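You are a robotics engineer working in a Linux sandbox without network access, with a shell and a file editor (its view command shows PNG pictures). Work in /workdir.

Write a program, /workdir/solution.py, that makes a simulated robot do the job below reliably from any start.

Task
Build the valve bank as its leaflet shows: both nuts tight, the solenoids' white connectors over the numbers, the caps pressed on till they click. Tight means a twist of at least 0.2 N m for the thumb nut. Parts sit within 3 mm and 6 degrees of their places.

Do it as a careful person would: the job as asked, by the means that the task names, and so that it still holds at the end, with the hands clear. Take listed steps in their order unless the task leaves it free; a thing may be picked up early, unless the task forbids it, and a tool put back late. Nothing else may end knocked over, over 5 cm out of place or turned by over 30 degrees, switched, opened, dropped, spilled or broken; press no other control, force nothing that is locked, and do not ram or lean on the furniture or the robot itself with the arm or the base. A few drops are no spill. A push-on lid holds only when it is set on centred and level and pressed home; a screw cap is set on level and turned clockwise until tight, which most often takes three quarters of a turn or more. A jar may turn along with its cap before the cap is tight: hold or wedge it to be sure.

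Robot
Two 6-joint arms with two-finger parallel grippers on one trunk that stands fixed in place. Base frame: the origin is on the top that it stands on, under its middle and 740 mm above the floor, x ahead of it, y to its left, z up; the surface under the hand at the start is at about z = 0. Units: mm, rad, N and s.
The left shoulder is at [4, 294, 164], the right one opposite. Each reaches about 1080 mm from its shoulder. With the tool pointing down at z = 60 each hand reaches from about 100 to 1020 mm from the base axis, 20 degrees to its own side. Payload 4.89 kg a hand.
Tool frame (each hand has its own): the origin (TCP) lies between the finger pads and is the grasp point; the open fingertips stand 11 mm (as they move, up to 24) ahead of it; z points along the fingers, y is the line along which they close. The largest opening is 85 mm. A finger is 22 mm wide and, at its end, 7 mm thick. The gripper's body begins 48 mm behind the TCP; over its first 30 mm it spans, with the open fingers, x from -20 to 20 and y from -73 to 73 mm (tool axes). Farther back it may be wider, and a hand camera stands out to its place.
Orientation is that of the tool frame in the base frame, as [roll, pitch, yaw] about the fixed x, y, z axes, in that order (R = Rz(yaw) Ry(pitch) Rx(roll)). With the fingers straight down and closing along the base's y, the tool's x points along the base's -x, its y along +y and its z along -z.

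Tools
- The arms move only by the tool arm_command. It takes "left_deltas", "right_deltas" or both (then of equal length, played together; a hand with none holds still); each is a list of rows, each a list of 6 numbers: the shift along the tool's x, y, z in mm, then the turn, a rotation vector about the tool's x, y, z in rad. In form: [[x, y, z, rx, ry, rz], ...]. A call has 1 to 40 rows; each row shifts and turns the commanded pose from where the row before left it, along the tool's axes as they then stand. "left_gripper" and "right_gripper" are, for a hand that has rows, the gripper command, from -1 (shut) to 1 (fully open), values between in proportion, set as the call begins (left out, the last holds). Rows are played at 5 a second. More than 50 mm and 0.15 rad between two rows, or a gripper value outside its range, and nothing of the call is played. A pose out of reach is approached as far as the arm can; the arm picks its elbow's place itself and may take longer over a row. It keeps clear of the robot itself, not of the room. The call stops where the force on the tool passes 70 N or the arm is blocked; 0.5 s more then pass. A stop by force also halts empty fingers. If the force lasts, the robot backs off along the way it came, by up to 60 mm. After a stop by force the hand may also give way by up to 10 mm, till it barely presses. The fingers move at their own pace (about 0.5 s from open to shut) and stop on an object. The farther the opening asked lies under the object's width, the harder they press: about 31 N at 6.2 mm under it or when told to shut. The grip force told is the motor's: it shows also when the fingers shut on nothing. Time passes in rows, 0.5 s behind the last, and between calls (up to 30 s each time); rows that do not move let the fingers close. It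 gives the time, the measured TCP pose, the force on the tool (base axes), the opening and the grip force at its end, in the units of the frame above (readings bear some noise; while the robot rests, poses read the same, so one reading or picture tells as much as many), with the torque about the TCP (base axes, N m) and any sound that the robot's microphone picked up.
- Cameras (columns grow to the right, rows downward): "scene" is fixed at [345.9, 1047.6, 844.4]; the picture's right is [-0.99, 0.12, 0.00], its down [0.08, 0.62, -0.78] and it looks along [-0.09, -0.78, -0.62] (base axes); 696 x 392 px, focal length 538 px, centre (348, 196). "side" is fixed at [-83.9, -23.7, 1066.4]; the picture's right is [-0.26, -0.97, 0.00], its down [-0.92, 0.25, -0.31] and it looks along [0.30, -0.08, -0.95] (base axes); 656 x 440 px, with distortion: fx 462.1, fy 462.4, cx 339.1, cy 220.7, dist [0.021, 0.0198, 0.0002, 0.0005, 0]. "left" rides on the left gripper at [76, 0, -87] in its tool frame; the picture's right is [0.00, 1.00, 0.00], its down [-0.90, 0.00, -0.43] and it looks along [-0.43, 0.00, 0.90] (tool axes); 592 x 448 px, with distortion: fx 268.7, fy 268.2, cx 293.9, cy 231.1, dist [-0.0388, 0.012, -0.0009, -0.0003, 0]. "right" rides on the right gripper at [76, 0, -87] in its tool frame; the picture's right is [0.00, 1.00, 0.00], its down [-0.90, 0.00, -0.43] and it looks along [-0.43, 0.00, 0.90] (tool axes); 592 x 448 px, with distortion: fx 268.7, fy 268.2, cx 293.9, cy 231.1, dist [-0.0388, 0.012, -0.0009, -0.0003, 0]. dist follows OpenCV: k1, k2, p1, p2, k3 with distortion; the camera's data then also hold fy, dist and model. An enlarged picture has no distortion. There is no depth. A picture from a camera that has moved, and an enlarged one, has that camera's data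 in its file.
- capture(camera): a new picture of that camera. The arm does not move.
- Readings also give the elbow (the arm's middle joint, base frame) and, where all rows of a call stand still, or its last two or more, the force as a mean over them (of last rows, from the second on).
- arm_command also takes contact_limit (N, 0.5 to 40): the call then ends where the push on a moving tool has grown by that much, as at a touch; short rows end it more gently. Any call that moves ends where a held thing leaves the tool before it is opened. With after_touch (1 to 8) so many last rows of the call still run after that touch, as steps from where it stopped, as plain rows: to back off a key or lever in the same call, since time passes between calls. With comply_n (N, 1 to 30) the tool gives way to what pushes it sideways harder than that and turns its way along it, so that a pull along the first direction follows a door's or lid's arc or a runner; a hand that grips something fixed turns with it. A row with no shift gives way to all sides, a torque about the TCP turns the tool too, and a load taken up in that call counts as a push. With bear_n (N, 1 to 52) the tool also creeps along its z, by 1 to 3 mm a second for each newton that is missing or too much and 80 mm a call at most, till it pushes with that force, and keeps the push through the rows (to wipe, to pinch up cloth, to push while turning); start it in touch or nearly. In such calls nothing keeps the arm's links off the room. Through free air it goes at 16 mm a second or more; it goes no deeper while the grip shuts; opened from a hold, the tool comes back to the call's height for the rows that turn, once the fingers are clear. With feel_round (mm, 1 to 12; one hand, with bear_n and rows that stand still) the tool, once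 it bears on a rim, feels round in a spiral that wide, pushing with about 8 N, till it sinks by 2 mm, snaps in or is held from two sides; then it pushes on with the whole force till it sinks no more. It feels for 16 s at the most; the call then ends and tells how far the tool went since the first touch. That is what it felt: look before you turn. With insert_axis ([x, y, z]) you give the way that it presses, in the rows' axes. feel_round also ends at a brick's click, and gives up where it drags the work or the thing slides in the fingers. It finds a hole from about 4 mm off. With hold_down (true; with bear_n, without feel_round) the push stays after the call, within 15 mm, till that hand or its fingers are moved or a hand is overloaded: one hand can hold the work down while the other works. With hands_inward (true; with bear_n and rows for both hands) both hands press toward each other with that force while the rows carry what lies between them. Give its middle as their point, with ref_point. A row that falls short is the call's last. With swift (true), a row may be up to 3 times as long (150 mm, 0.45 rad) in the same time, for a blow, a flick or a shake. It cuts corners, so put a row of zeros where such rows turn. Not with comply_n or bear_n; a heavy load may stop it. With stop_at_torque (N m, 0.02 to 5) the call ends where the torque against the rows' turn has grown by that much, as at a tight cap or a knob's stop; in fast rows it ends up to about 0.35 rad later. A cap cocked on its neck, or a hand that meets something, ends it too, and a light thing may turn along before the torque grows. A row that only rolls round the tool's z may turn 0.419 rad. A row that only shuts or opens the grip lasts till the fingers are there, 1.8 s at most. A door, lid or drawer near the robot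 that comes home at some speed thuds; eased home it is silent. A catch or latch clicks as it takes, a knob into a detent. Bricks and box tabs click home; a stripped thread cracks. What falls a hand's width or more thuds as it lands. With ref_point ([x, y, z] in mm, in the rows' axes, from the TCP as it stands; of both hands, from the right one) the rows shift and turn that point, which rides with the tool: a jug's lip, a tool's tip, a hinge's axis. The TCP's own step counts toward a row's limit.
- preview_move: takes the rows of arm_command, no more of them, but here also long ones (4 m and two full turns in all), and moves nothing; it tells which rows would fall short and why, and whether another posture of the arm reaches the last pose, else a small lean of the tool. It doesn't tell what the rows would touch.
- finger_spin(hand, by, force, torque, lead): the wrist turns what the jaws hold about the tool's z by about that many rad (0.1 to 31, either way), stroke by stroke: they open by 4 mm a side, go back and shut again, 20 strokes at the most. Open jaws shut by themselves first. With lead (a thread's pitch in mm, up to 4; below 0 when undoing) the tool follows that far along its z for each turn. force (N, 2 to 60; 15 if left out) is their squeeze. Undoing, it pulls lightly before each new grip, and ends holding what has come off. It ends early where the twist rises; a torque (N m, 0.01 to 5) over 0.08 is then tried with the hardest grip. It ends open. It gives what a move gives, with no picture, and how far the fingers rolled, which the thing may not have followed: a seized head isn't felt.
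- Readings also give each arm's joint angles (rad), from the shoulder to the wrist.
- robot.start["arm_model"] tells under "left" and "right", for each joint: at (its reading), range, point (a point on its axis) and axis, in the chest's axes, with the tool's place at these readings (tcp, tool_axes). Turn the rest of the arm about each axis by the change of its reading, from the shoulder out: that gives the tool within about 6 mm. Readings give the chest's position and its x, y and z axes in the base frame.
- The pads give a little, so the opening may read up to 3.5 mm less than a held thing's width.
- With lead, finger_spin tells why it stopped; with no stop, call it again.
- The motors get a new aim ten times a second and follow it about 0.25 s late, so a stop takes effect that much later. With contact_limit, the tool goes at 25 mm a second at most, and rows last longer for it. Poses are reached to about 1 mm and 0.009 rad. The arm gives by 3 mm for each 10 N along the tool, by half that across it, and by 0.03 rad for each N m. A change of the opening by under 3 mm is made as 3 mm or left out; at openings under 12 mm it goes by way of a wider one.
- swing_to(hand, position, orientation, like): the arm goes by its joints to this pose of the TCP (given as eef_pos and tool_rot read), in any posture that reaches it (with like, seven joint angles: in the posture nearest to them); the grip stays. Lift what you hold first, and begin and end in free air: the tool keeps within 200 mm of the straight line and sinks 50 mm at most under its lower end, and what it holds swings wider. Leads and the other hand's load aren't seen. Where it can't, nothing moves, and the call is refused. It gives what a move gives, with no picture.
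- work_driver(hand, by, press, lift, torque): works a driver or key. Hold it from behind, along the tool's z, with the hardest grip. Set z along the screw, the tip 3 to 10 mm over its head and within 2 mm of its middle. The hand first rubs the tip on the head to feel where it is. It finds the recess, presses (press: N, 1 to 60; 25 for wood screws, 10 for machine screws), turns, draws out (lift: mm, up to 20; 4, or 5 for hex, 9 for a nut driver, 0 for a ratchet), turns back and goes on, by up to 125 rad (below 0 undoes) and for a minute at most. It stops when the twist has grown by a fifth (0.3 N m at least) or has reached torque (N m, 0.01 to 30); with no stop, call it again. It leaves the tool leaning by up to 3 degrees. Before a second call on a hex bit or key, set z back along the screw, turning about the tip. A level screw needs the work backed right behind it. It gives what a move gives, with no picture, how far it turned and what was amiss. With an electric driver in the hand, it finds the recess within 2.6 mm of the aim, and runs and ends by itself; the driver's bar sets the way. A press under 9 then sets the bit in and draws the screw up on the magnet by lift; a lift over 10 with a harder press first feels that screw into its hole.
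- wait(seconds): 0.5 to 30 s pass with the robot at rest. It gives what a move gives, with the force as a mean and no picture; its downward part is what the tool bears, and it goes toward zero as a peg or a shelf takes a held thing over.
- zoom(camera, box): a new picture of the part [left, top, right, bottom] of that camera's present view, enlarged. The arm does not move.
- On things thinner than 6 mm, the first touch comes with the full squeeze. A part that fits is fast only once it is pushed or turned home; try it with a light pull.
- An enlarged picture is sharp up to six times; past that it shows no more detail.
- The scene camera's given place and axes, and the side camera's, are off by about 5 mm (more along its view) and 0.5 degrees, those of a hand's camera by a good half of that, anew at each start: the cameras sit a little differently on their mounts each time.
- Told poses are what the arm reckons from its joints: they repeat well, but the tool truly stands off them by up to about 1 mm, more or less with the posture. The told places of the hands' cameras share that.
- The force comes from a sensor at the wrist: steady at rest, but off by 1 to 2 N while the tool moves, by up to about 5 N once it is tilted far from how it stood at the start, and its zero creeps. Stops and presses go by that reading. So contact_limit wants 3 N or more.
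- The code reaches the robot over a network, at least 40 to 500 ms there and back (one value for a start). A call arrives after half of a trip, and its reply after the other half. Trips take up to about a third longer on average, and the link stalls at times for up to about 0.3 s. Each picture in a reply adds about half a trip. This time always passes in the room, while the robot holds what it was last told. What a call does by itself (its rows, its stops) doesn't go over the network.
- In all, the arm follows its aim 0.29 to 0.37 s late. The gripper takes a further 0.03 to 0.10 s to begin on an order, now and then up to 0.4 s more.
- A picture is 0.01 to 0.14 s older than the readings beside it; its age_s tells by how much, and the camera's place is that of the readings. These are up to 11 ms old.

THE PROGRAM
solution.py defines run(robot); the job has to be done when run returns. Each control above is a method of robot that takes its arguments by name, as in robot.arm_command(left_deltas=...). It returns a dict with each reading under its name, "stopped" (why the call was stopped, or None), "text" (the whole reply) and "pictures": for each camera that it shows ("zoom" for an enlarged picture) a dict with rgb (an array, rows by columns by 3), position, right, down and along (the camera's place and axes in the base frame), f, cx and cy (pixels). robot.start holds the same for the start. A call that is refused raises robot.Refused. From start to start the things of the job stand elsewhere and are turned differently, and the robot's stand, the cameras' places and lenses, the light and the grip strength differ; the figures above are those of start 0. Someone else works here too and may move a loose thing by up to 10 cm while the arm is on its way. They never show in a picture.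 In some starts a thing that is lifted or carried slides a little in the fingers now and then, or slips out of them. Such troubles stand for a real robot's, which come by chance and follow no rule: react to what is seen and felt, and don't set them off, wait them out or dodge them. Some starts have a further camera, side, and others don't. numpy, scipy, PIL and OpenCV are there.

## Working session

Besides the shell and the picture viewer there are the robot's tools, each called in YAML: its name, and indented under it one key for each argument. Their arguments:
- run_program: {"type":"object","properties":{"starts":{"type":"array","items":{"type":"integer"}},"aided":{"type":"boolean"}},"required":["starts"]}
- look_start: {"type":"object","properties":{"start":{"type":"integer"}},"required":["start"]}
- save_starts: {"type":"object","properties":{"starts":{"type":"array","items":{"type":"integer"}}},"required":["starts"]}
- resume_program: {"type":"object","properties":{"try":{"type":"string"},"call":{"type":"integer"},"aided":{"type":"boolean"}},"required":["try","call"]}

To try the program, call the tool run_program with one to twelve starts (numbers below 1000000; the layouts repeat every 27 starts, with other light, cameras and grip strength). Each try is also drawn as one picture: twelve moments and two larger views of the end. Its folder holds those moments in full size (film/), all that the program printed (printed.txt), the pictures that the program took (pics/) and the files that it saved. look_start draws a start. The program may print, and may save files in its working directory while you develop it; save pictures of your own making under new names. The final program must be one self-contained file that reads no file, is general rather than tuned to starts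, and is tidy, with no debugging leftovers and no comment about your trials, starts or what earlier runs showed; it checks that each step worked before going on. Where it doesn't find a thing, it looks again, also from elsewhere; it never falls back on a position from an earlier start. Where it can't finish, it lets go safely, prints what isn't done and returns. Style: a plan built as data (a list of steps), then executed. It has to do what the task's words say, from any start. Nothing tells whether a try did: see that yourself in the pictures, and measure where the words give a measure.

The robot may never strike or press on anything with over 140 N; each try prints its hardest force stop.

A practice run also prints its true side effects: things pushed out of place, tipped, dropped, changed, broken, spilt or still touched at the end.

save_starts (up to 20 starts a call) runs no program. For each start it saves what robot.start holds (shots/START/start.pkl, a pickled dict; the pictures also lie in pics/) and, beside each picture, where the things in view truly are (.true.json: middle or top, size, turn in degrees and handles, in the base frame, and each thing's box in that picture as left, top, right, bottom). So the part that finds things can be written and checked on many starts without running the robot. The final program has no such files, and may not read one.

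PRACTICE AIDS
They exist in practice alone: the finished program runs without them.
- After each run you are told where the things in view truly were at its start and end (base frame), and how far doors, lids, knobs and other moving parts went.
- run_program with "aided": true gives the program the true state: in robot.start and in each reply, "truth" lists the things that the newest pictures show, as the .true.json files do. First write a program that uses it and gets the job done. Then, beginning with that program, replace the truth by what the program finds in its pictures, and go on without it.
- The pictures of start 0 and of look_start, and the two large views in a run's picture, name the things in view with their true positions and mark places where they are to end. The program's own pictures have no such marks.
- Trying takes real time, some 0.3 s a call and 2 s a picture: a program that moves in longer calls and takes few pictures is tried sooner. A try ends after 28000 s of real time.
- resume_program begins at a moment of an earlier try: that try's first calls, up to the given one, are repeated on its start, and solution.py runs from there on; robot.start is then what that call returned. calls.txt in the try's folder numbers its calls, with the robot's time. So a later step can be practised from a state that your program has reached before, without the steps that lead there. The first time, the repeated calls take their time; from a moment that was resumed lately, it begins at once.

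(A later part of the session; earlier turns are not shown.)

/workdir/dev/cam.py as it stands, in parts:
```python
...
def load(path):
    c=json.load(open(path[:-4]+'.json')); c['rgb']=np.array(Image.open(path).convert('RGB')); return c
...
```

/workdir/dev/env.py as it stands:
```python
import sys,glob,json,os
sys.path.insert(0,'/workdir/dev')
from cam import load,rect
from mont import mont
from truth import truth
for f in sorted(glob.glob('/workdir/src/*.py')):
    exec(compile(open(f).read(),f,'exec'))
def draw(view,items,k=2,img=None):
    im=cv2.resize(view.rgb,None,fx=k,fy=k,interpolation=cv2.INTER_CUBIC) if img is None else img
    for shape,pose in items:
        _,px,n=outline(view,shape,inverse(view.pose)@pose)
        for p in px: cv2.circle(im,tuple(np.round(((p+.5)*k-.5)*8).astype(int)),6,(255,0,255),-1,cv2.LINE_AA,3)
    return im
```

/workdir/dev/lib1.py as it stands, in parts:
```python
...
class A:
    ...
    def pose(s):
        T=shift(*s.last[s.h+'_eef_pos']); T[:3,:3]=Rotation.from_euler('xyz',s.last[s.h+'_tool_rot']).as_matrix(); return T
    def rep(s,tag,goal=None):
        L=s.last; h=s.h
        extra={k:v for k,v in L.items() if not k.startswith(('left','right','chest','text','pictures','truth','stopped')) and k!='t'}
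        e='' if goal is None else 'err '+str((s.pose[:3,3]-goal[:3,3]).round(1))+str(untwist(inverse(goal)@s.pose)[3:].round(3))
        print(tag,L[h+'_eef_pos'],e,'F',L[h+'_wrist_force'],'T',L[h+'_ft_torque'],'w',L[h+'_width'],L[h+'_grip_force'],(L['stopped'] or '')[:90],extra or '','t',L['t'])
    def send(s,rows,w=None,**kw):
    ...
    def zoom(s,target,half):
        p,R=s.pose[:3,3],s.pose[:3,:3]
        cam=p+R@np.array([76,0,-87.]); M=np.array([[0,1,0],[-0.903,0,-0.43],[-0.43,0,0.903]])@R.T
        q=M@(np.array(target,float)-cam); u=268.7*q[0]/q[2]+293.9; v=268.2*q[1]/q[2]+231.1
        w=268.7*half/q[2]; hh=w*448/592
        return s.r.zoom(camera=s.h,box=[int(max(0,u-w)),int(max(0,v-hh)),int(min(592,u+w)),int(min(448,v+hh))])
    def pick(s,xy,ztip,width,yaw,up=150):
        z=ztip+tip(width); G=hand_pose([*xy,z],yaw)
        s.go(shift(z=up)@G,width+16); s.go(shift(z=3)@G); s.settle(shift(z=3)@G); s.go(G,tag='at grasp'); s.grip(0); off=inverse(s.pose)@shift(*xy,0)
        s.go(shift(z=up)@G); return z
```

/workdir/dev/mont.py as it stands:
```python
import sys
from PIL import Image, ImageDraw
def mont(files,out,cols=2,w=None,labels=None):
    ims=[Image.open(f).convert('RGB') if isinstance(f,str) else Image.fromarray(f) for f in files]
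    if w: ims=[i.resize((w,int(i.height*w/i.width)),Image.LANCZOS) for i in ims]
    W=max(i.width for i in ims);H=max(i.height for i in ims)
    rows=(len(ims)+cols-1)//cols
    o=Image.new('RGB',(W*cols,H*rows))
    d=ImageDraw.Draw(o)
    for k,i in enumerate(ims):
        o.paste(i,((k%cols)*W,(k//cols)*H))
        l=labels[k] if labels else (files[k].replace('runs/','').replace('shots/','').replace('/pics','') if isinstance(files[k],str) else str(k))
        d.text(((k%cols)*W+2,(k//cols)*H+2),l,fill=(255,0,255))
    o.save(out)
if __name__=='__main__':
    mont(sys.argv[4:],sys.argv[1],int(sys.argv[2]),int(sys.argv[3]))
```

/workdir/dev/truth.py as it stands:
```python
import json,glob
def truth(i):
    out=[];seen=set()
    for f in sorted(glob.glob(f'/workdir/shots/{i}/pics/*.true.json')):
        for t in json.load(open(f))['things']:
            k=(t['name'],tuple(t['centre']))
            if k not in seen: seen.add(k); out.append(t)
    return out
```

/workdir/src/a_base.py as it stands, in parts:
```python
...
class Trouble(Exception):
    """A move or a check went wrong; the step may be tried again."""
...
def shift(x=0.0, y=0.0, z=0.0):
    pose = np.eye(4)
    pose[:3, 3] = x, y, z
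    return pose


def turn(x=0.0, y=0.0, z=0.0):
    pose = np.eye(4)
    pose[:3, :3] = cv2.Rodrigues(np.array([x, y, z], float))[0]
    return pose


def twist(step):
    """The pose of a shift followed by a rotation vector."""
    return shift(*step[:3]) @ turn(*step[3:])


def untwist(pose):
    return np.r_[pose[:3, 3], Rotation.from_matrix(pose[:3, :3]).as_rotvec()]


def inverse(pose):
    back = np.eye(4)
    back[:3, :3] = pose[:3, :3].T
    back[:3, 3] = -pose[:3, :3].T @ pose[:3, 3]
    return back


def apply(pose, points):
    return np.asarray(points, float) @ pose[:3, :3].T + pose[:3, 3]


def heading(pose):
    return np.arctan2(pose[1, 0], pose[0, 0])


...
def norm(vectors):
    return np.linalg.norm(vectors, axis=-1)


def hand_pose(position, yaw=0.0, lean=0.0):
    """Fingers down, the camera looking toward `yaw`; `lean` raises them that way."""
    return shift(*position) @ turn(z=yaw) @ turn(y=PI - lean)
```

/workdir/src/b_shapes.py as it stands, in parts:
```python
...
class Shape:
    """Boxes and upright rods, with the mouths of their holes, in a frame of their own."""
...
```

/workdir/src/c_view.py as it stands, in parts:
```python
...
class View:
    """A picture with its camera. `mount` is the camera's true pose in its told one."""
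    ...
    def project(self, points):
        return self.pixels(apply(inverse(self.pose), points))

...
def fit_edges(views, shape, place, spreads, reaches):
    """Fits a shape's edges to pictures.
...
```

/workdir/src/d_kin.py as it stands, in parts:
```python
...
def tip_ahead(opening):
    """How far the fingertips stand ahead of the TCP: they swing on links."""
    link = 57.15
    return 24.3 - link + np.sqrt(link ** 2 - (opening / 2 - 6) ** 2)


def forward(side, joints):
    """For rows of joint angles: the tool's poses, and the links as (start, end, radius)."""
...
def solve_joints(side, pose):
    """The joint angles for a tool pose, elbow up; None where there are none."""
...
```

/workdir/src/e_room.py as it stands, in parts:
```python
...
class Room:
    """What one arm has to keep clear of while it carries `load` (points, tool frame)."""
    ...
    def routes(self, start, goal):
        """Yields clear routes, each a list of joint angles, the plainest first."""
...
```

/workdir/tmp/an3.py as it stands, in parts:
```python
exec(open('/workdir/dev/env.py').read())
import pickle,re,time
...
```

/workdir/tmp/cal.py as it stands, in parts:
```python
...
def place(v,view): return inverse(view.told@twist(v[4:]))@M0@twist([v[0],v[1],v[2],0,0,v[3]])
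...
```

```bash
cd /workdir; cat > src/f_arm.py <<'EOF'


# ---------------------------------------------------------------- one arm

ROW_SHIFT, ROW_TURN, ROWS_A_SECOND, ROWS_A_CALL = 49.0, 0.148, 5, 40
CAMERA_IN_TOOL = np.array([[0, -0.903, -0.43, 76], [1, 0, 0, 0], [0, -0.43, 0.903, -87], [0, 0, 0, 1]])


def rows_through(poses):
    return np.array([untwist(inverse(a) @ b) for a, b in zip(poses, poses[1:])])


def hand_shape(opening):
    """Boxes round the gripper, in the tool's frame: what it hides from its camera."""
    tip, half = tip_ahead(opening), opening / 2
    solids = [box(46, 150, -110, -46, 'black')]
    for side in (-1, 1):
        solids += [box(24, 11, tip - 40, tip + 1, 'black', y=side * (half + 4.5)),
                   box(24, 18, tip - 46, tip - 16, 'black', y=side * (half + 9)),
                   box(40, 60, -50, tip - 36, 'black', y=side * (half + 28))]
    return Shape(solids, spacing=100)


class Arm:
    """One arm with its gripper and camera. `aim` follows the commanded pose."""

    def __init__(self, robot, name):
        self.robot, self.name, self.side = robot, name, SIDES[name]
        self.readings = robot.start
        self.aim = self.pose
        self.mount = np.eye(4)
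        self.calibrated = False

    def reading(self, key):
        return self.readings[f'{self.name}_{key}']

    @property
    def pose(self):
        pose = shift(*self.reading('eef_pos'))
        pose[:3, :3] = Rotation.from_euler('xyz', self.reading('tool_rot')).as_matrix()
        return pose

    @property
    def joints(self):
        return np.delete(self.reading('joint angles'), 2)

    @property
    def opening(self):
        return self.reading('width')

    @property
    def push(self):
        """The force with which something below bears against the tool."""
        return self.reading('wrist_force')[2]

    def play(self, rows, opening=None, **options):
        """Plays rows; returns why they were stopped, or None."""
        options[f'{self.name}_deltas'] = np.asarray(rows, float).tolist()
        if opening is not None:
            options[f'{self.name}_gripper'] = float(np.clip(2 * opening / FULL_OPENING - 1, -1, 1))
        self.readings = self.robot.arm_command(**options)
        for row in rows:
            self.aim = self.aim @ twist(row)
        off = untwist(inverse(self.aim) @ self.pose)
        if self.readings['stopped'] or norm(off[:3]) > 2.5 or norm(off[3:]) > 0.025:
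            self.aim = self.pose
        return self.readings['stopped']

    def follow(self, rows, goal, opening=None):
        """Plays rows through free air, and checks that the tool arrives."""
        for first in range(0, len(rows), ROWS_A_CALL):
            stopped = self.play(rows[first:first + ROWS_A_CALL], opening)
            if stopped:
                raise Trouble(f'the {self.name} arm was stopped: {stopped}')
        off = untwist(inverse(goal) @ self.pose)
        if norm(off[:3]) > 7 or norm(off[3:]) > 0.05:
            raise Trouble(f'the {self.name} arm fell {norm(off[:3]):.0f} mm short')

    def rows_to(self, goal, speed):
        step = untwist(inverse(self.aim) @ goal)
        longest = min(speed / ROWS_A_SECOND, ROW_SHIFT)
        count = int(max(norm(step[:3]) / longest, norm(step[3:]) / ROW_TURN)) + 1
        return rows_through([self.aim @ twist(step * k / count) for k in range(count + 1)])

    def glide(self, goal, speed=200, opening=None):
        """Goes straight to a pose through free air."""
        self.follow(self.rows_to(goal, speed), goal, opening)

    def probe(self, goal, force, speed=25, opening=None):
        """Goes straight toward a pose, gently; returns whether it met something."""
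        rows = self.rows_to(goal, speed)
        for first in range(0, len(rows), ROWS_A_CALL):
            stopped = self.play(rows[first:first + ROWS_A_CALL], opening, contact_limit=force)
            if stopped and 'as much as was asked' not in stopped:
                raise Trouble(f'the {self.name} arm was stopped: {stopped}')
            if stopped:
                return True
        return False

    def settle(self, goal, within=0.35, turn_within=0.012, tries=4):
        """Takes out what is left between the measured pose and the goal, across and in turn."""
        for _ in range(tries):
            off = untwist(inverse(self.pose) @ goal)
            if norm(off[:2]) < within and abs(off[5]) < turn_within:
                return
            self.glide(self.aim @ twist(0.6 * off))

    def grip(self, opening):
        self.play([np.zeros(6)], opening)

    def accepts(self, poses):
        """Whether the robot's own check lets the tool pass through these poses."""
        chosen = np.unique(np.linspace(0, len(poses) - 1, ROWS_A_CALL).round().astype(int))
        rows = rows_through([self.aim] + [poses[index] for index in chosen])
        try:
            reply = self.robot.preview_move(**{f'{self.name}_deltas': rows.tolist()})
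        except self.robot.Refused:
            return True
        return 'fall short' not in reply['text']

    def poses_between(self, start, goal):
        """Tool poses a row apart, on the way on which all joints turn evenly."""
        for count in itertools.count(1):
            poses = forward(self.side, np.linspace(start, goal, count + 1))[0]
            rows = rows_through(poses)
            if norm(rows[:, :3]).max() < ROW_SHIFT - 5 and norm(rows[:, 3:]).max() < ROW_TURN - 0.015:
                return list(poses[1:])

    def travel(self, goal, room, opening=None):
        """Goes to a pose by a route that is clear in the room."""
        joints = solve_joints(self.side, goal)
        if joints is None:
            raise Trouble(f'a pose is out of the {self.name} arm\'s reach')
        for route in itertools.islice(room.routes(self.joints, joints), 4):
            legs = [self.poses_between(a, b) for a, b in zip(route, route[1:])]
            if self.accepts(sum(legs, [])):
                for poses in legs:
                    rows = np.vstack([self.rows_to(poses[0], np.inf), *rows_through(poses)])
                    self.follow(rows, poses[-1], opening)
                return
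        raise Trouble(f'the {self.name} arm finds no clear route')

    def look(self, points=None):
        """A picture of the hand's camera; enlarged round the points, if any are given."""
        if points is None:
            picture = self.robot.capture(camera=self.name)['pictures'][self.name]
        else:
            wide = View(self.robot.start['pictures'][self.name])
            wide.pose = self.pose @ CAMERA_IN_TOOL
            pixels = wide.project(points)
            low, high = pixels.min(0), pixels.max(0)
            half = wide.size / 2 * np.clip(((high - low) / wide.size).max(), 0.2, 1)
            middle = np.clip((low + high) / 2, half, wide.size - half)
            part = np.r_[middle - half, middle + half].round().astype(int).tolist()
            picture = self.robot.zoom(camera=self.name, box=part)['pictures']['zoom']
        view = View(picture, self.mount)
        view.screens.append((hand_shape(self.opening), self.pose))
        return view
EOF
cat > src/g_things.py <<'EOF'


# ---------------------------------------------------------------- the things of the job

STATIONS, STUDS = (-52.0, 0.0, 52.0), (-100.0, 100.0)
DECK, FLANGE_TOP, BAR_TOP = 45.0, 49.0, 57.0

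# The manifold's x runs from station 1 to station 3; its numbers and ports are on its -y side.
MANIFOLD = Shape([box(290, 90, 0, 5, 'black'), box(236, 56, 5, DECK, 'steel')],
                 [Hole(10.4, DECK - 1, x) for x in STATIONS], spacing=4)
CARTRIDGE = Shape([Rod(10, 0, 23, 'brass'), Rod(14, 23, 27, 'brass'),
                   Rod(6, 27, 66, 'steel'), Rod(4, 66, 77, 'steel')])
BAR = Shape([box(232, 36, 0, 8, 'blue')],
            [Hole(6.4, 8, x) for x in STATIONS] + [Hole(4.2, 8, x) for x in STUDS], spacing=3)
NUT = Shape([Rod(7, 0, 6, 'brass'), Rod(12.3, 6, 18, 'brass')], [Hole(4.25, 18)])
CAP = Shape([Rod(9.5, 0, 14.5, 'yellow')])


def solenoid_shape(colour):
    return Shape([box(30, 34, 0, 32, colour), box(20, 12, 6, 25, 'white', y=-23)], [Hole(6.5, 32)])
EOF
cat > dev/t1.py <<'EOF'
exec(open('/workdir/dev/env.py').read())
np.set_printoptions(suppress=True,precision=3,linewidth=200)
def rep(a,tag,goal=None):
    L=a.readings; h=a.name
    extra={k:v for k,v in L.items() if not k.startswith(('left','right','chest','text','pictures','truth','stopped')) and k!='t'}
    e='' if goal is None else 'err '+str((a.pose[:3,3]-goal[:3,3]).round(1))+str(untwist(inverse(goal)@a.pose)[3:].round(3))
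    print(tag,L[h+'_eef_pos'],e,'F',L[h+'_wrist_force'],'T',L[h+'_ft_torque'],'w',L[h+'_width'],L[h+'_grip_force'],(L['stopped'] or '')[:120],extra or '','t',L['t'])
M0=np.load('/workdir/tmp/M0.npy')
LEAF=(Shape([box(300,1400,0,270,'w')]),shift(390+150,0,0))
def room(a,b,floor=90,load=None): return Room(a.side,b.joints,[(Shape([box(300,1400,0,270,'w')]),shift(430+150,0,0))],85,load,floor)
def park(a,b): 
    a.travel(forward(a.side,PARKED)[0][0],Room(a.side,b.joints,[],85,None,100))
def calibrate(a,b,M):
    V=[]
    for yaw,h in((-1.3,170),(0,140),(1.3,170)):
        G=hand_pose([M[0,3],M[1,3],45+h],yaw+(.6 if a.side<0 else -.6)); a.travel(G,room(a,b),85); V.append(a.look())
    pl=lambda v,view: inverse(view.told@twist(v[4:]))@M@twist([v[0],v[1],v[2],0,0,v[3]])
    f=fit_edges(V,MANIFOLD,pl,[10,10,.01,.1,3,3,3,.01,.01,.01],[6,4,3,2,1.5,1,.7,.7]); v=f.values
    a.mount=twist(v[4:]); M=M@twist([v[0],v[1],v[2],0,0,v[3]]); print('cal',f,M[:3,3],heading(M)); return M
def flat(view,shape,T0,sp=(3,3,.3,.05),reaches=(3,2,1.5,1,.7,.7)):
    f=fit_edges([view],shape,lambda v,w:inverse(w.pose)@T0@twist([v[0],v[1],v[2],0,0,v[3]]),sp,reaches); v=f.values
    print('  fit',v,round(f.support,2),f.count); return T0@twist([v[0],v[1],v[2],0,0,v[3]])
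def pick(a,b,shape,T,tipz,width,yaw):
    grip=hand_pose([0,0,tipz+tip_ahead(width)],yaw)
    a.travel(shift(z=110)@T@grip,room(a,b),width+18); v=a.look(); T=flat(v,shape,T,(4,4,.1,.05),(5,3,2,1.5,1,1))
    G=T@grip; a.glide(shift(z=40)@G); a.settle(shift(z=40)@G,.6); a.probe(shift(z=-40)@a.aim,8); rep(a,'at grasp',G); a.grip(0); rep(a,'shut')
    held=inverse(a.pose)@T; a.glide(shift(z=110)@a.aim); return held
def hover(a,b,shape,held,M,place,up,w=None):
    a.travel(shift(z=100-place[2,3]+10)@M@place@inverse(held),room(a,b)); a.glide(shift(z=up)@M@place@inverse(held))
    v=a.look(); P=flat(v,shape,a.pose@held,(2,2,.1,.03),(2,1.5,1,.7,.7)); held=inverse(a.pose)@P; print('held',untwist(held@turn(y=PI))[:3])
    v.screens.append((shape,P)); M=flat(v,MANIFOLD,M,(2,2,.3,.01)); return held,M
EOF
cat > solution.py <<'EOF'
exec(open('/workdir/dev/t1.py').read())
def run(robot):
    l=Arm(robot,'left'); r=Arm(robot,'right')
    robot.start['pictures']={'right':load('/workdir/start0/pics/000_right.png'),'left':load('/workdir/start0/pics/000_left.png')}
    park(l,r); M=calibrate(r,l,M0)
    T=shift(200,259,14)@turn(z=np.radians(-91))
    held=pick(r,l,BAR,T,-1.5,36,PI); print(held)
    held=inverse(hand_pose([0,0,-1.5+tip_ahead(36)],PI)) if 0 else held
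    held,M=hover(r,l,BAR,held,M,shift(z=49),58)
    G=M@shift(z=49)@inverse(held)
    r.glide(shift(z=54)@G); r.settle(shift(z=54)@G,.3,.003); rep(r,'above',shift(z=54)@G)
    for i in range(6):
        hit=r.probe(shift(z=-10)@r.aim,6); rep(r,'down',G)
        if hit: break
    r.look()
EOF
python3 -c "
exec(open('dev/t1.py').read())
print(solve_joints(-1,shift(200,259,14)@turn(z=np.radians(-91))@hand_pose([0,0,30],PI)),solve_joints(-1,shift(200,259,14)@turn(z=np.radians(-91))@hand_pose([0,0,30],0)))
print(np.degrees(heading(M0)))
"
```

```text
[ 1.173  0.642  1.519  2.161  1.571 -0.38 ] [1.173 0.642 1.519 2.161 1.571 2.761]
-89.92669189665622
```

resume_program:
  try: "runs/008_start0"
  call: 65

```text
start 0: the program ran to its end; ended at 135 s after 30 calls; force stops 0; side effects: vb bar is still touched; picture: runs/011_start0/film.png
truly, at the start (base frame, mm): valve cartridge middle [312.0, 61.0, 39.0], turned -15.0 degrees; valve cartridge middle [350.0, 248.0, 39.0], turned -160.0 degrees; valve cartridge middle [339.0, 133.0, 39.0], turned 61.0 degrees; clamp bar middle [200.0, 259.0, 18.0], turned -91.0 degrees; red solenoid middle [163.0, -322.0, 16.0], turned -3.0 degrees; black solenoid middle [326.0, -61.0, 16.0], turned -104.0 degrees; green solenoid middle [361.0, -431.0, 16.0], turned -128.0 degrees; thumb nut middle [47.0, -130.0, 9.0], turned -53.0 degrees; thumb nut middle [228.0, -246.0, 9.0], turned -14.0 degrees; solenoid cap middle [137.0, -264.0, 8.0], turned 153.0 degrees; solenoid cap middle [322.0, -118.0, 8.0], turned -91.0 degrees; solenoid cap middle [13.0, -76.0, 8.0], turned -72.0 degrees; valve bank leaflet middle [485.0, -53.0, 133.0], turned -92.0 degrees; stock carton middle [549.0, -370.0, 50.0], turned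 -89.0 degrees; stock carton middle [549.0, -550.0, 65.0], turned -90.0 degrees; stock carton middle [549.0, 264.0, 45.0], turned -91.0 degrees
truly, at the end (base frame, mm): valve cartridge middle [204.0, -105.0, 61.0], turned -14.0 degrees; valve cartridge middle [204.0, -1.0, 61.0], turned -162.0 degrees; valve cartridge middle [204.0, -53.0, 61.0], turned 61.0 degrees; clamp bar middle [204.0, -54.0, 70.0], turned -90.0 degrees; black solenoid middle [326.0, -61.0, 16.0], turned -104.0 degrees; green solenoid middle [361.0, -431.0, 16.0], turned -128.0 degrees; thumb nut middle [47.0, -130.0, 9.0], turned -53.0 degrees; thumb nut middle [228.0, -246.0, 9.0], turned -14.0 degrees; solenoid cap middle [137.0, -264.0, 8.0], turned 153.0 degrees; solenoid cap middle [322.0, -118.0, 8.0], turned -91.0 degrees; solenoid cap middle [13.0, -76.0, 8.0], turned -72.0 degrees; valve bank leaflet middle [485.0, -53.0, 133.0], turned -92.0 degrees; cartridge rack middle [277.0, 247.0, 10.0], turned -90.0 degrees; bar rest middle [200.0, 259.0, 7.0], turned -91.0 degrees
cal Fit(values=array([ 1.323, -0.581, -0.   , -0.001,  1.094,  3.783, -5.322,  0.011, -0.002, -0.002]), support=np.float64(0.8545176110260337), count=1306) [203.611 -53.071   0.507] -1.5702294387790432
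  fit [-0.086 -0.464  0.052 -0.005] 0.9 302
at grasp [199.8, 259.6, 35.6] err [0.3 0.5 0. ][ 0.004 -0.    -0.001] F [-0.3, -0.5, 0.6] T [0.08, -0.04, 0.02] w 54.1 0.1   t 120.8
shut [199.7, 259.5, 35.8]  F [-0.3, 0.7, 0.3] T [-0.06, -0.09, 0.02] w 36.0 30.6   t 122.6
[[ 1.     0.001  0.     0.409]
 [ 0.001 -1.    -0.002  0.188]
 [-0.     0.002 -1.    21.747]
 [ 0.     0.     0.     1.   ]]
  fit [-1.229 -0.794  0.068  0.005] 0.64 162
held [-0.82   0.981 21.678]
  fit [-0.409 -0.215 -0.126  0.   ] 0.94 96
above [204.3, -53.5, 125.2] err [-0.  -0.   0.1][-0.001 -0.002  0.002] F [0.3, 0.8, -1.4] T [-0.1, 0.04, 0.02] w 36.0 30.9   t 129.2
down [203.3, -53.1, 114.7] err [-1.   0.4 43.6][-0.001  0.     0.002] F [-0.1, -0.5, -0.7] T [0.09, -0.02, 0.03] w 36.0 31.0   t 130.6
down [204.4, -53.2, 104.7] err [ 0.1  0.3 33.6][-0.001  0.     0.002] F [-0.6, 0.4, -1.3] T [-0.03, -0.09, 0.04] w 36.0 31.2   t 132.1
down [204.3, -53.2, 94.7] err [-0.   0.3 23.6][-0.001  0.     0.002] F [0.0, 0.8, -1.0] T [-0.1, -0.01, 0.02] w 36.0 30.3   t 133.5
down [204.2, -53.0, 88.3] err [-0.1  0.5 17.2][-0.001 -0.002  0.002] F [-0.5, 0.2, -1.4] T [-0.03, -0.07, 0.01] w 36.0 30.6 stopped in row 2 (right hand): the force on the tool changed by as much as was asked; the commanded pose now lies on the  t 135.0
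```

```bash
cd /workdir; ls runs/011_start0/pics; cat > tmp/e.py <<'EOF'
exec(open('/workdir/dev/t1.py').read())
fs=sorted(glob.glob('runs/011_start0/pics/*.png'))
mount=twist([1.094,3.783,-5.322,0.011,-0.002,-0.002]); M=shift(203.611,-53.071,.507)@turn(z=-1.57023)
V=[View(load(f),mount) for f in fs]
ims=[draw(v,[(MANIFOLD,M)],1.5) for v in V[:3]]
ims.append(draw(V[4],[(MANIFOLD,M)],1.5)); ims.append(draw(V[5],[],1.5));ims.append(draw(V[3],[],1.5))
mont(ims,'tmp/a.png',2)
EOF
python3 tmp/e.py
```

```text
089_right.json
089_right.png
093_right.json
093_right.png
096_right.json
096_right.png
100_right.json
100_right.png
110_right.json
110_right.png
117_right.json
117_right.png
```

View /workdir/tmp/a.png

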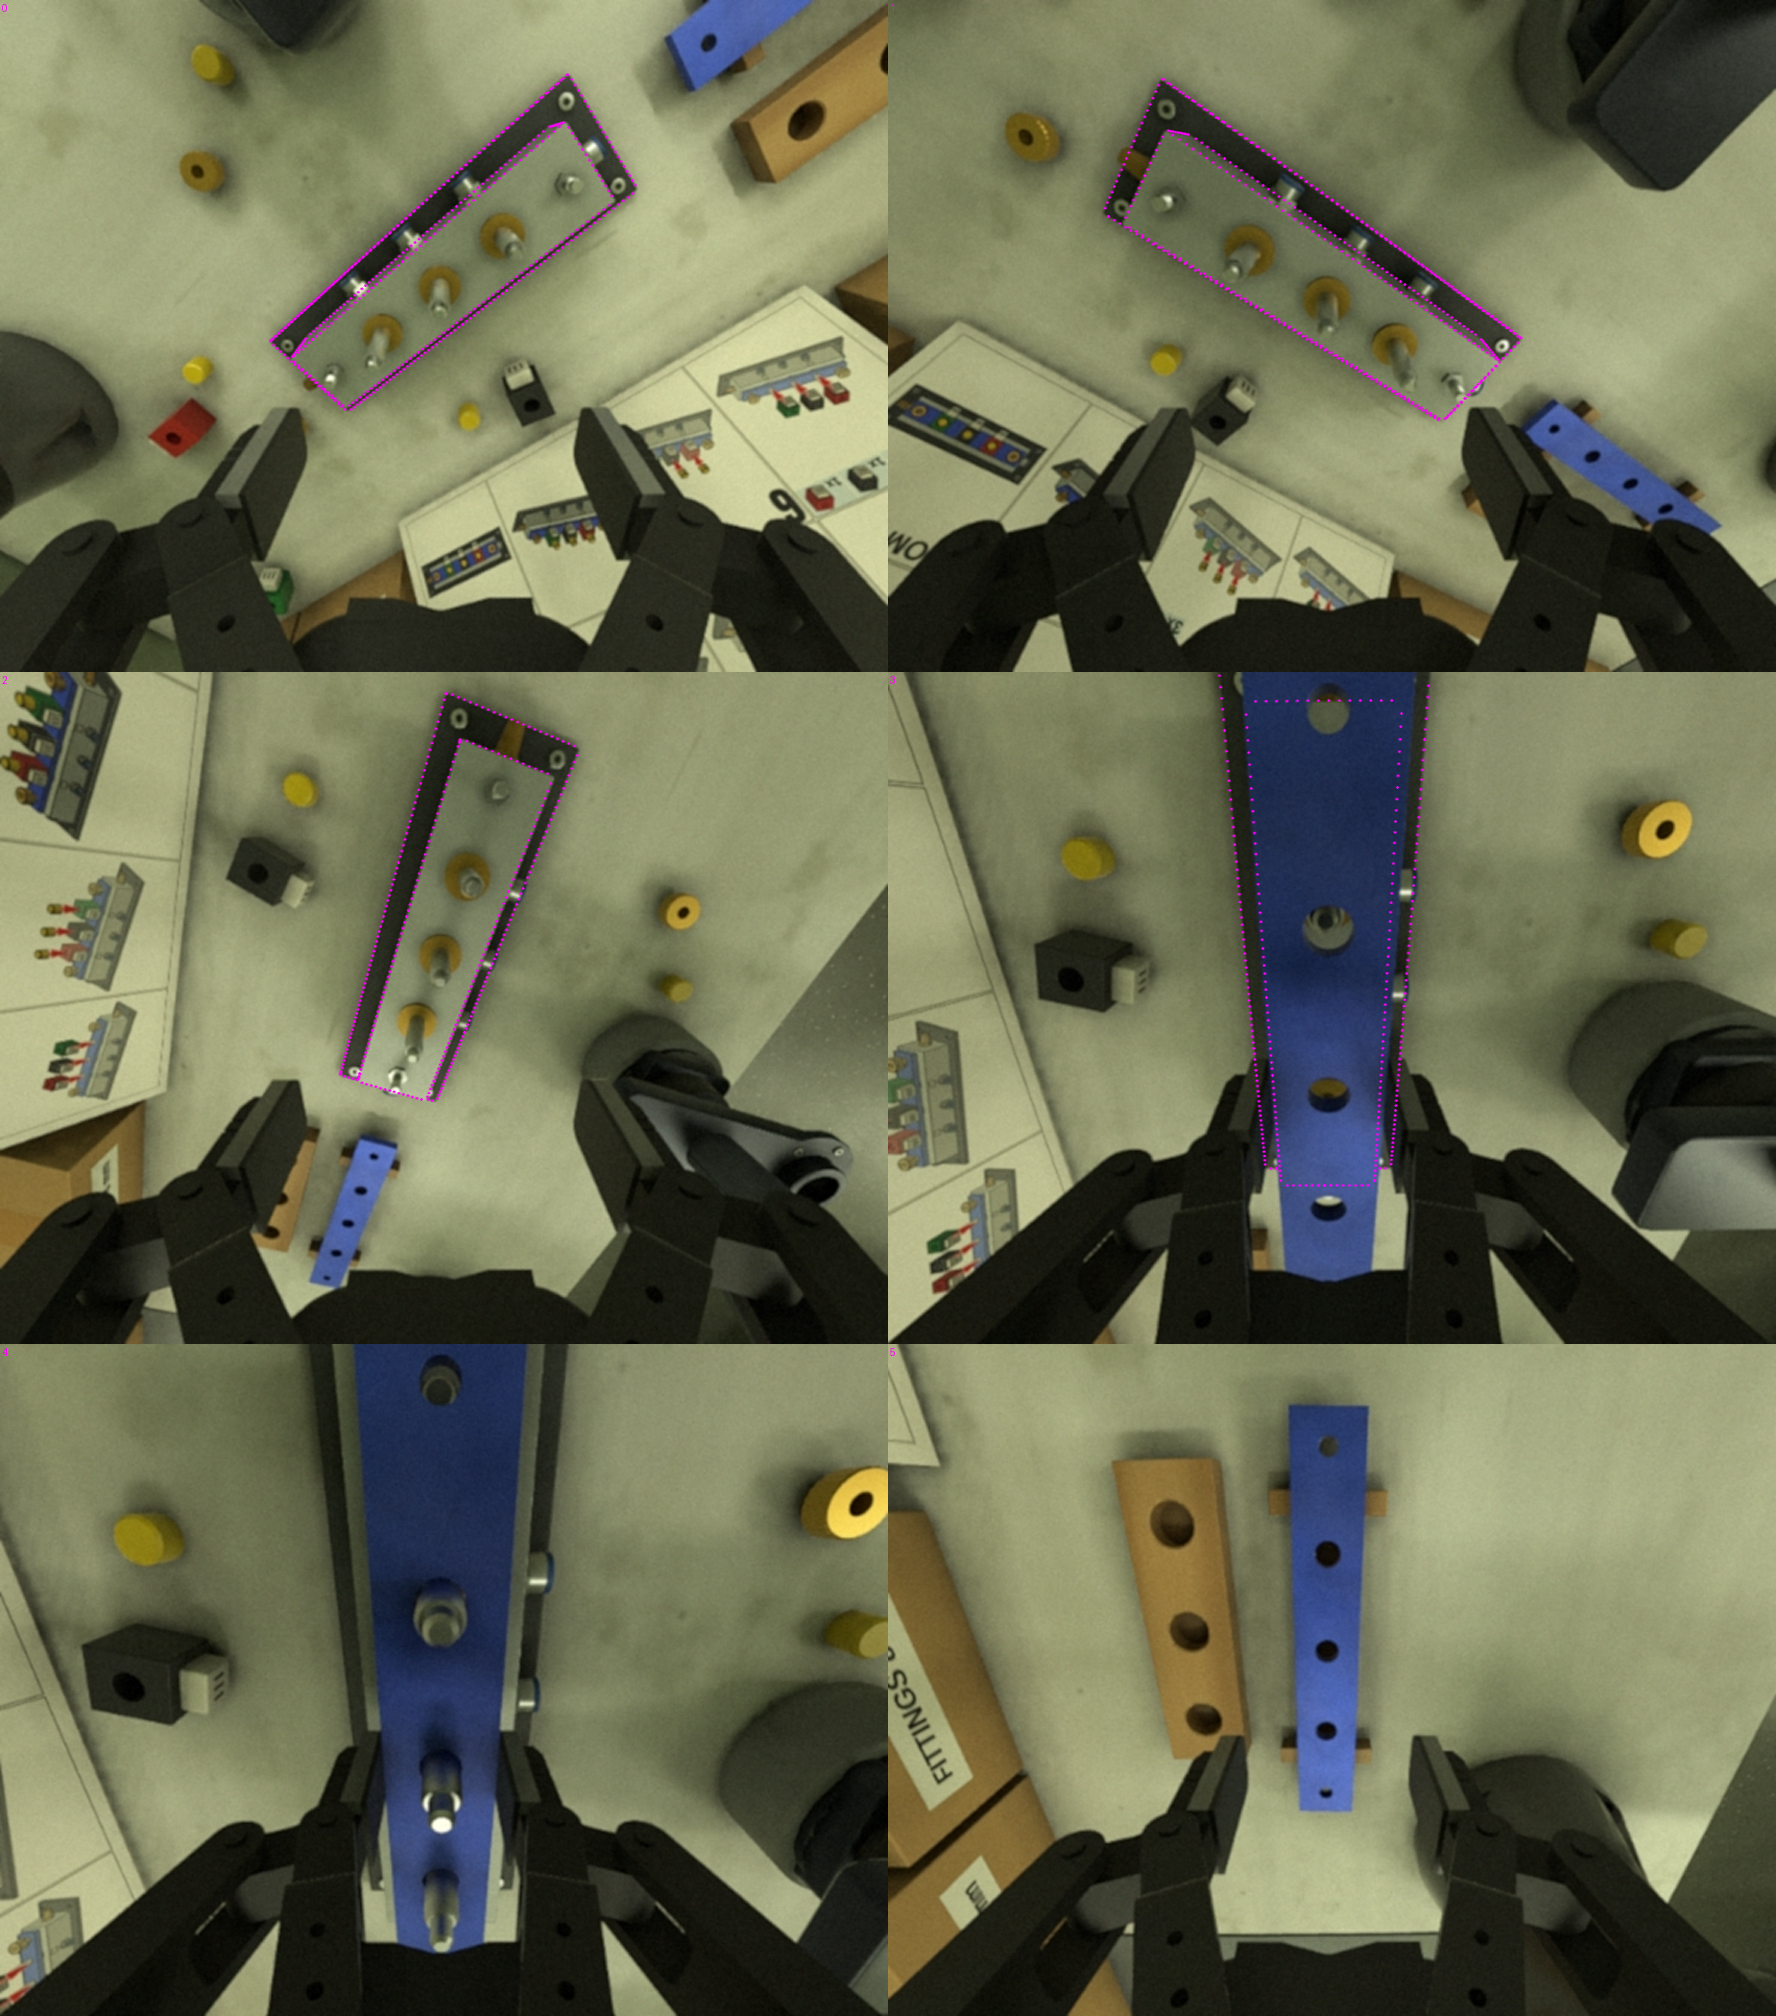

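```bash
cd /workdir; tail -8 runs/011_start0/calls.txt; cat > tmp/e.py <<'EOF'
__name__='x'
exec(open('/workdir/tmp/cal.py').read())
np.set_printoptions(suppress=True,precision=4,linewidth=200)
fs=sorted(glob.glob('runs/011_start0/pics/*.png'))
V=[View(load(f)) for f in fs]; M=shift(203.611,-53.071,0)@turn(z=-1.57023)
for v in V:
    tool=v.told@inverse(CAMERA_IN_TOOL); v.screens.append((hand_shape(85),tool))
for sp in ([10,10,.01,.1,.0001,.0001],[10,10,3,.1,.0001,.0001],[10,10,3,.1,.003,.003]):
  for W in (V[:3],V[:2],V[1:3]):
    pl=lambda v,view: inverse(view.told@twist(v[6:]))@M@twist([v[0],v[1],v[2],v[4],v[5],v[3]])
    f=fit_edges(W,MANIFOLD,pl,sp+[3,3,4,.006,.006,.006],[6,4,3,2,1.5,1,.7,.7,.5,.5]); print(f.values,f.support)
mount=twist([1.094,3.783,-5.322,0.011,-0.002,-0.002])
for v in V[:3]:
    v.pose=v.told@mount
    f=fit_edges([v],MANIFOLD,lambda x,w:inverse(w.pose)@M@twist(x),[5,5,5,.02,.02,.02],[2,1,.7,.5,.5]); print(f.values,f.support)
EOF
python3 tmp/e.py
cat > solution.py <<'EOF'
exec(open('/workdir/dev/t1.py').read())
def run(robot):
    r=Arm(robot,'right'); rep(r,'start')
    for F in (10,20,30):
        r.play([np.zeros(6)]*8,bear_n=F,comply_n=3); rep(r,'bear')
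        if r.pose[2,3]<80: break
    if r.pose[2,3]>80:
        r.play([np.zeros(6)]*5,bear_n=15,feel_round=2); rep(r,'feel')
    r.look()
EOF
```

```text
88 127.7 s arm_command
89 128.0 s capture
90 129.2 s arm_command
91 130.6 s arm_command
92 132.1 s arm_command
93 133.5 s arm_command
94 135.0 s arm_command
95 135.2 s capture
Fit(values=array([-1.39277673,  1.32407397,  1.68134706,  0.01422365, -0.28079702,
       -2.83401293, -0.75515302, -0.01719615,  0.00513904, -0.01337854]), support=np.float64(0.7465362673186634), count=3681)
[-0.0094  0.0031 -0.     -0.0007  0.      0.      1.032   3.3277 -4.9691  0.0105 -0.0016 -0.0012] 0.8529862174578867
[-0.1134  0.3483 -0.     -0.0007  0.      0.      1.1398  4.139  -4.9421  0.0119 -0.0016 -0.0011] 0.8466257668711656
[ 0.2637  0.0438 -0.     -0.0008  0.      0.      0.2805  3.6125 -5.2203  0.0116  0.0006  0.0002] 0.8290598290598291
[-0.0117  0.0026 -2.4661 -0.0007  0.      0.      1.0254  2.2983 -2.7441  0.0106 -0.0016 -0.0011] 0.8545176110260337
[-0.1211  0.3706 -2.6352 -0.0008  0.      0.      1.1294  3.1048 -2.554   0.0121 -0.0016 -0.0011] 0.8466257668711656
[ 0.2709  0.0431 -2.5775 -0.0008  0.      0.      0.297   2.5872 -2.8821  0.0119  0.0005  0.0002] 0.8290598290598291
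[ 0.0254  0.0293 -2.3696 -0.0006  0.0033  0.0017  1.031   2.0628 -2.816   0.0098 -0.0015 -0.0011] 0.8547400611620795
[-0.0811  0.3258 -2.4978 -0.0008  0.0029  0.0007  0.9486  2.5495 -2.7547  0.0104 -0.0011 -0.0008] 0.852760736196319
[ 0.2718 -0.023  -2.485  -0.0005  0.0013  0.0023  0.5315  2.1825 -3.0441  0.0104  0.     -0.0001] 0.833943833943834
[-0.1322  0.0113  0.6943  0.0039 -0.005  -0.0014] 0.8997955010224948
[ 0.5051  0.3658 -0.2841  0.0026  0.004   0.0012] 0.7991718426501035
[-0.0545  0.0872  0.5158  0.0037  0.0043 -0.0003] 0.9090909090909091
```

resume_program:
  try: "runs/011_start0"
  call: 94

```text
start 0: the program ran to its end; ended at 138 s after 2 calls; force stops 0; side effects: vb bar is still touched; picture: runs/012_start0/film.png
truly, at the start (base frame, mm): valve cartridge middle [312.0, 61.0, 39.0], turned -15.0 degrees; valve cartridge middle [350.0, 248.0, 39.0], turned -160.0 degrees; valve cartridge middle [339.0, 133.0, 39.0], turned 61.0 degrees; clamp bar middle [200.0, 259.0, 18.0], turned -91.0 degrees; red solenoid middle [163.0, -322.0, 16.0], turned -3.0 degrees; black solenoid middle [326.0, -61.0, 16.0], turned -104.0 degrees; green solenoid middle [361.0, -431.0, 16.0], turned -128.0 degrees; thumb nut middle [47.0, -130.0, 9.0], turned -53.0 degrees; thumb nut middle [228.0, -246.0, 9.0], turned -14.0 degrees; solenoid cap middle [137.0, -264.0, 8.0], turned 153.0 degrees; solenoid cap middle [322.0, -118.0, 8.0], turned -91.0 degrees; solenoid cap middle [13.0, -76.0, 8.0], turned -72.0 degrees; valve bank leaflet middle [485.0, -53.0, 133.0], turned -92.0 degrees; stock carton middle [549.0, -370.0, 50.0], turned -89.0 degrees; stock carton middle [549.0, -550.0, 65.0], turned -90.0 degrees; stock carton middle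 [549.0, 264.0, 45.0], turned -91.0 degrees
truly, at the end (base frame, mm): valve cartridge middle [204.0, -105.0, 61.0], turned -14.0 degrees; valve cartridge middle [204.0, -1.0, 61.0], turned -162.0 degrees; valve cartridge middle [204.0, -53.0, 61.0], turned 61.0 degrees; clamp bar middle [204.0, -54.0, 54.0], turned -90.0 degrees; black solenoid middle [326.0, -61.0, 16.0], turned -104.0 degrees; green solenoid middle [361.0, -431.0, 16.0], turned -128.0 degrees; thumb nut middle [47.0, -130.0, 9.0], turned -53.0 degrees; thumb nut middle [228.0, -246.0, 9.0], turned -14.0 degrees; solenoid cap middle [322.0, -118.0, 8.0], turned -91.0 degrees; solenoid cap middle [13.0, -76.0, 8.0], turned -72.0 degrees; valve bank leaflet middle [485.0, -53.0, 133.0], turned -92.0 degrees; cartridge rack middle [277.0, 247.0, 10.0], turned -90.0 degrees; bar rest middle [200.0, 259.0, 7.0], turned -91.0 degrees
start [204.3, -52.9, 88.1]  F [-0.5, 0.2, -1.4] T [-0.03, -0.07, 0.01] w 36.0 30.6 stopped in row 2 (right hand): the force on the tool changed by as much as was asked; the commanded pose now lies on the {'arm_model': {'left': {'at': [0.4194, 0.27157, 0.0, 1.27182, 1.54357, 1.5708, 0.41993], 'range': [[-2.96706, 2.96706], [-1.65806, 1.95477], [0.0, 0.0], [0.03491, 2.86234], [-1.15192, 4.76475], [-2.96706, 2.96706], [-3.05433, 3.05433]], 'point': [[60.0, 420.0, 0.0], [3.8, 294.0, 0.0], [3.8, 294.0, 0.0], [161.3, 367.2, 409.5], [519.2, 207.7, 420.2], [467.5, 91.7, 420.2], [558.8, 50.9, 320.3]], 'axis': [[0.0, 0.0, -1.0], [0.4071, 0.9134, 0.0], [0.0, 0.0, 0.0], [0.4071, 0.9134, 0.0], [-0.4071, -0.9134, 0.0], [0.9134, -0.4071, 0.0003], [-0.0003, 0.0001, 1.0]], 'slides': [False, False, False, False, False, False, False], 'tcp': [558.9, 50.9, 178.2], 'tool_axes': [[-1.0, -0.0006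, -0.0003], [-0.0006, 1.0, -0.0001], [0.0003, -0.0001, -1.0]]}, 'right': {'at': [-0.31381, -0.41836, 0.0, 1.88007, 1.46259, 1.57045, -0.31381], 'range': [[-2.96706, 2.96706], [-1.65806, 1.95477], [0.0, 0.0], [0.03491, 2.86234], [-1.15192, 4.76475], [-2.96706, 2.96706], [-3.05433, 3.05433]], 'point': [[60.0, -420.0, 0.0], [102.6, -288.7, 0.0], [102.6, -288.7, 0.0], [-102.1, -360.0, 388.4], [268.5, -480.3, 431.1], [307.8, -359.5, 431.1], [403.0, -390.4, 331.2]], 'axis': [[0.0, 0.0, 1.0], [0.3088, 0.9511, 0.0], [0.0, 0.0, 0.0], [0.3088, 0.9511, 0.0], [-0.3088, -0.9511, 0.0], [-0.9511, 0.3088, -0.0009], [0.0009, 0.0, -1.0]], 'slides': [False, False, False, False, False, False, False], 'tcp': [403.1, -390.4, 189.1], 'tool_axes': [[-1.0, 0.0, -0.0009], [0.0, 1.0, 0.0], [0.0009, 0.0, -1.0]]}}} t 135.0
bear [204.6, -53.0, 71.7]  F [-1.0, -1.1, 9.2] T [-0.12, 0.08, 0.02] w 36.0 31.1   t 137.4
```

```bash
cd /workdir; sed -i "s/'truth','stopped'))/'truth','stopped','arm_model'))/" dev/t1.py; tail -3 runs/012_start0/calls.txt
cat > solution.py <<'EOF'
exec(open('/workdir/dev/t1.py').read())
def run(robot):
    l=Arm(robot,'left'); r=Arm(robot,'right')
    robot.start['pictures']={'right':load('/workdir/start0/pics/000_right.png'),'left':load('/workdir/start0/pics/000_left.png')}
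    r.grip(54); r.glide(shift(z=70)@r.pose); r.look(); park(r,l)
    l.mount=np.load('/workdir/tmp/mount0.npy'); M=M0
    held=pick(l,r,NUT,shift(228,-246,0),6.5,24.6,-.5)
    place=shift(-100,0,57)@turn(z=PI/2+.3)
    held,M=hover(l,r,NUT,held,M,place,16)
    G=M@place@inverse(held)
    l.settle(shift(z=16)@G,.3); rep(l,'above',shift(z=16)@G)
    hit=l.probe(shift(z=-20)@l.aim,4); rep(l,'down',G)
    l.play([np.zeros(6)]*5,bear_n=6,comply_n=2); rep(l,'bear',G); l.look(apply(M@place,NUT.corners*2))
    for i in range(3):
        l.readings=robot.finger_spin(hand='left',by=20,lead=1.25,torque=.4); rep(l,'spin',G); print(l.readings['text'])
        l.look(apply(M@place,NUT.corners*2))
        if l.readings['stopped']: break
EOF
```

```text
94 135.0 s arm_command
95 137.4 s arm_command
96 137.7 s capture
```

resume_program:
  try: "runs/012_start0"
  call: 95

```text
start 0: the program ran to its end; ended at 358 s after 33 calls; force stops 0; side effects: none; picture: runs/013_start0/film.png
truly, at the start (base frame, mm): valve cartridge middle [312.0, 61.0, 39.0], turned -15.0 degrees; valve cartridge middle [350.0, 248.0, 39.0], turned -160.0 degrees; valve cartridge middle [339.0, 133.0, 39.0], turned 61.0 degrees; clamp bar middle [200.0, 259.0, 18.0], turned -91.0 degrees; red solenoid middle [163.0, -322.0, 16.0], turned -3.0 degrees; black solenoid middle [326.0, -61.0, 16.0], turned -104.0 degrees; green solenoid middle [361.0, -431.0, 16.0], turned -128.0 degrees; thumb nut middle [47.0, -130.0, 9.0], turned -53.0 degrees; thumb nut middle [228.0, -246.0, 9.0], turned -14.0 degrees; solenoid cap middle [137.0, -264.0, 8.0], turned 153.0 degrees; solenoid cap middle [322.0, -118.0, 8.0], turned -91.0 degrees; solenoid cap middle [13.0, -76.0, 8.0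], turned -72.0 degrees; valve bank leaflet middle [485.0, -53.0, 133.0], turned -92.0 degrees; stock carton middle [549.0, -370.0, 50.0], turned -89.0 degrees; stock carton middle [549.0, -550.0, 65.0], turned -90.0 degrees; stock carton middle [549.0, 264.0, 45.0], turned -91.0 degrees
truly, at the end (base frame, mm): valve cartridge middle [204.0, -105.0, 61.0], turned -14.0 degrees; valve cartridge middle [204.0, -1.0, 61.0], turned -162.0 degrees; valve cartridge middle [204.0, -53.0, 61.0], turned 61.0 degrees; clamp bar middle [204.0, -54.0, 54.0], turned -90.0 degrees; red solenoid middle [163.0, -322.0, 16.0], turned -3.0 degrees; black solenoid middle [326.0, -61.0, 16.0], turned -104.0 degrees; green solenoid middle [361.0, -431.0, 16.0], turned -128.0 degrees; thumb nut middle [47.0, -130.0, 9.0], turned -53.0 degrees; thumb nut middle [204.0, 47.0, 67.0], turned -58.0 degrees; solenoid cap middle [137.0, -264.0, 8.0], turned 153.0 degrees; solenoid cap middle [322.0, -118.0, 8.0], turned -91.0 degrees; solenoid cap middle [13.0, -76.0, 8.0], turned -72.0 degrees; cartridge rack middle [277.0, 247.0, 10.0], turned -90.0 degrees; bar rest middle [200.0, 259.0, 7.0], turned -91.0 degrees; valve bank leaflet middle [485.0, -53.0, 133.0], turned -92.0 degrees; stock carton middle [549.0, 264.0, 45.0], turned -91.0 degrees
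p_force: 0.1
left_joint angles: [0.86, -0.044, 0.0, 2.321, 2.265, 1.571, -2.662]
left_elbow: [42.0, 430.0, 589.1]
right_eef_pos: [-103.5, -272.7, 719.6]
right_tool_rot: [3.138, 0.0, -1.393]
right_wrist_force: [-0.5, -0.1, 1.0]
right_mean force: [-0.23, -0.09, 0.78]
right_ft_torque: [0.03, -0.07, 0.0]
right_width: 53.6
right_grip_force: 0.1
right_joint angles: [1.749, -0.096, 0.0, 0.394, 0.297, 1.567, 0.0]
right_elbow: [60.0, -461.0, 587.0]
chest position: [-0.0, -0.1, 164.1]
chest axes: [[1.0, 0.0, 0.0], [0.0, 1.0, 0.0], [0.0, 0.0, 1.0]]
fingers rolled: 19.024
strokes: 7
spin [205.1, 46.5, 88.3] err [ 1.8 -1.   0.1][-0.001 -0.026 -2.954] F [0.4, -0.4, -0.3] T [0.05, 0.05, -0.01] w 38.1 0.0  {'fingers rolled': 15.708, 'strokes': 6} t 297.6
t: 297.6
left_eef_pos: [205.1, 46.5, 88.3]
left_tool_rot: [-3.126, 0.005, -0.389]
left_wrist_force: [0.4, -0.4, -0.3]
left_mean force: [0.43, -0.38, -0.39]
left_ft_torque: [0.05, 0.05, -0.01]
left_width: 38.1
left_grip_force: 0.0
left_joint angles: [0.867, -0.033, 0.0, 2.321, 2.276, 1.583, -2.663]
left_elbow: [45.0, 425.9, 589.0]
right_eef_pos: [-103.5, -272.7, 719.6]
right_tool_rot: [3.138, 0.0, -1.393]
right_wrist_force: [-0.3, 0.1, 0.8]
right_mean force: [-0.29, -0.03, 0.88]
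right_ft_torque: [-0.01, -0.04, 0.01]
right_width: 53.6
right_grip_force: 0.1
right_joint angles: [1.749, -0.096, 0.0, 0.394, 0.297, 1.567, 0.0]
right_elbow: [60.0, -461.0, 587.0]
chest position: [-0.0, -0.1, 164.1]
chest axes: [[1.0, 0.0, 0.0], [0.0, 1.0, 0.0], [0.0, 0.0, 1.0]]
fingers rolled: 15.708
strokes: 6
spin [204.2, 46.9, 86.4] err [ 0.9 -0.6 -1.8][-0.008  0.01   1.353] F [0.8, -0.3, -0.2] T [0.04, 0.1, 0.0] w 37.2 0.0  {'fingers rolled': 7.453, 'strokes': 7} t 357.9
t: 357.9
left_eef_pos: [204.2, 46.9, 86.4]
left_tool_rot: [-3.138, -0.011, 1.587]
left_wrist_force: [0.8, -0.3, -0.2]
left_mean force: [0.65, -0.13, 0.08]
left_ft_torque: [0.04, 0.1, 0.0]
left_width: 37.2
left_grip_force: 0.0
left_joint angles: [0.862, -0.033, 0.0, 2.327, 2.283, 1.574, -0.693]
left_elbow: [45.0, 425.9, 589.0]
right_eef_pos: [-103.5, -272.7, 719.6]
right_tool_rot: [3.138, 0.0, -1.393]
right_wrist_force: [0.0, 0.0, 1.0]
right_mean force: [-0.3, -0.04, 0.87]
right_ft_torque: [0.0, 0.01, 0.01]
right_width: 53.6
right_grip_force: 0.1
right_joint angles: [1.749, -0.096, 0.0, 0.394, 0.297, 1.567, 0.0]
right_elbow: [60.0, -461.0, 587.0]
chest position: [-0.0, -0.1, 164.1]
chest axes: [[1.0, 0.0, 0.0], [0.0, 1.0, 0.0], [0.0, 0.0, 1.0]]
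fingers rolled: 7.453
strokes: 7
```

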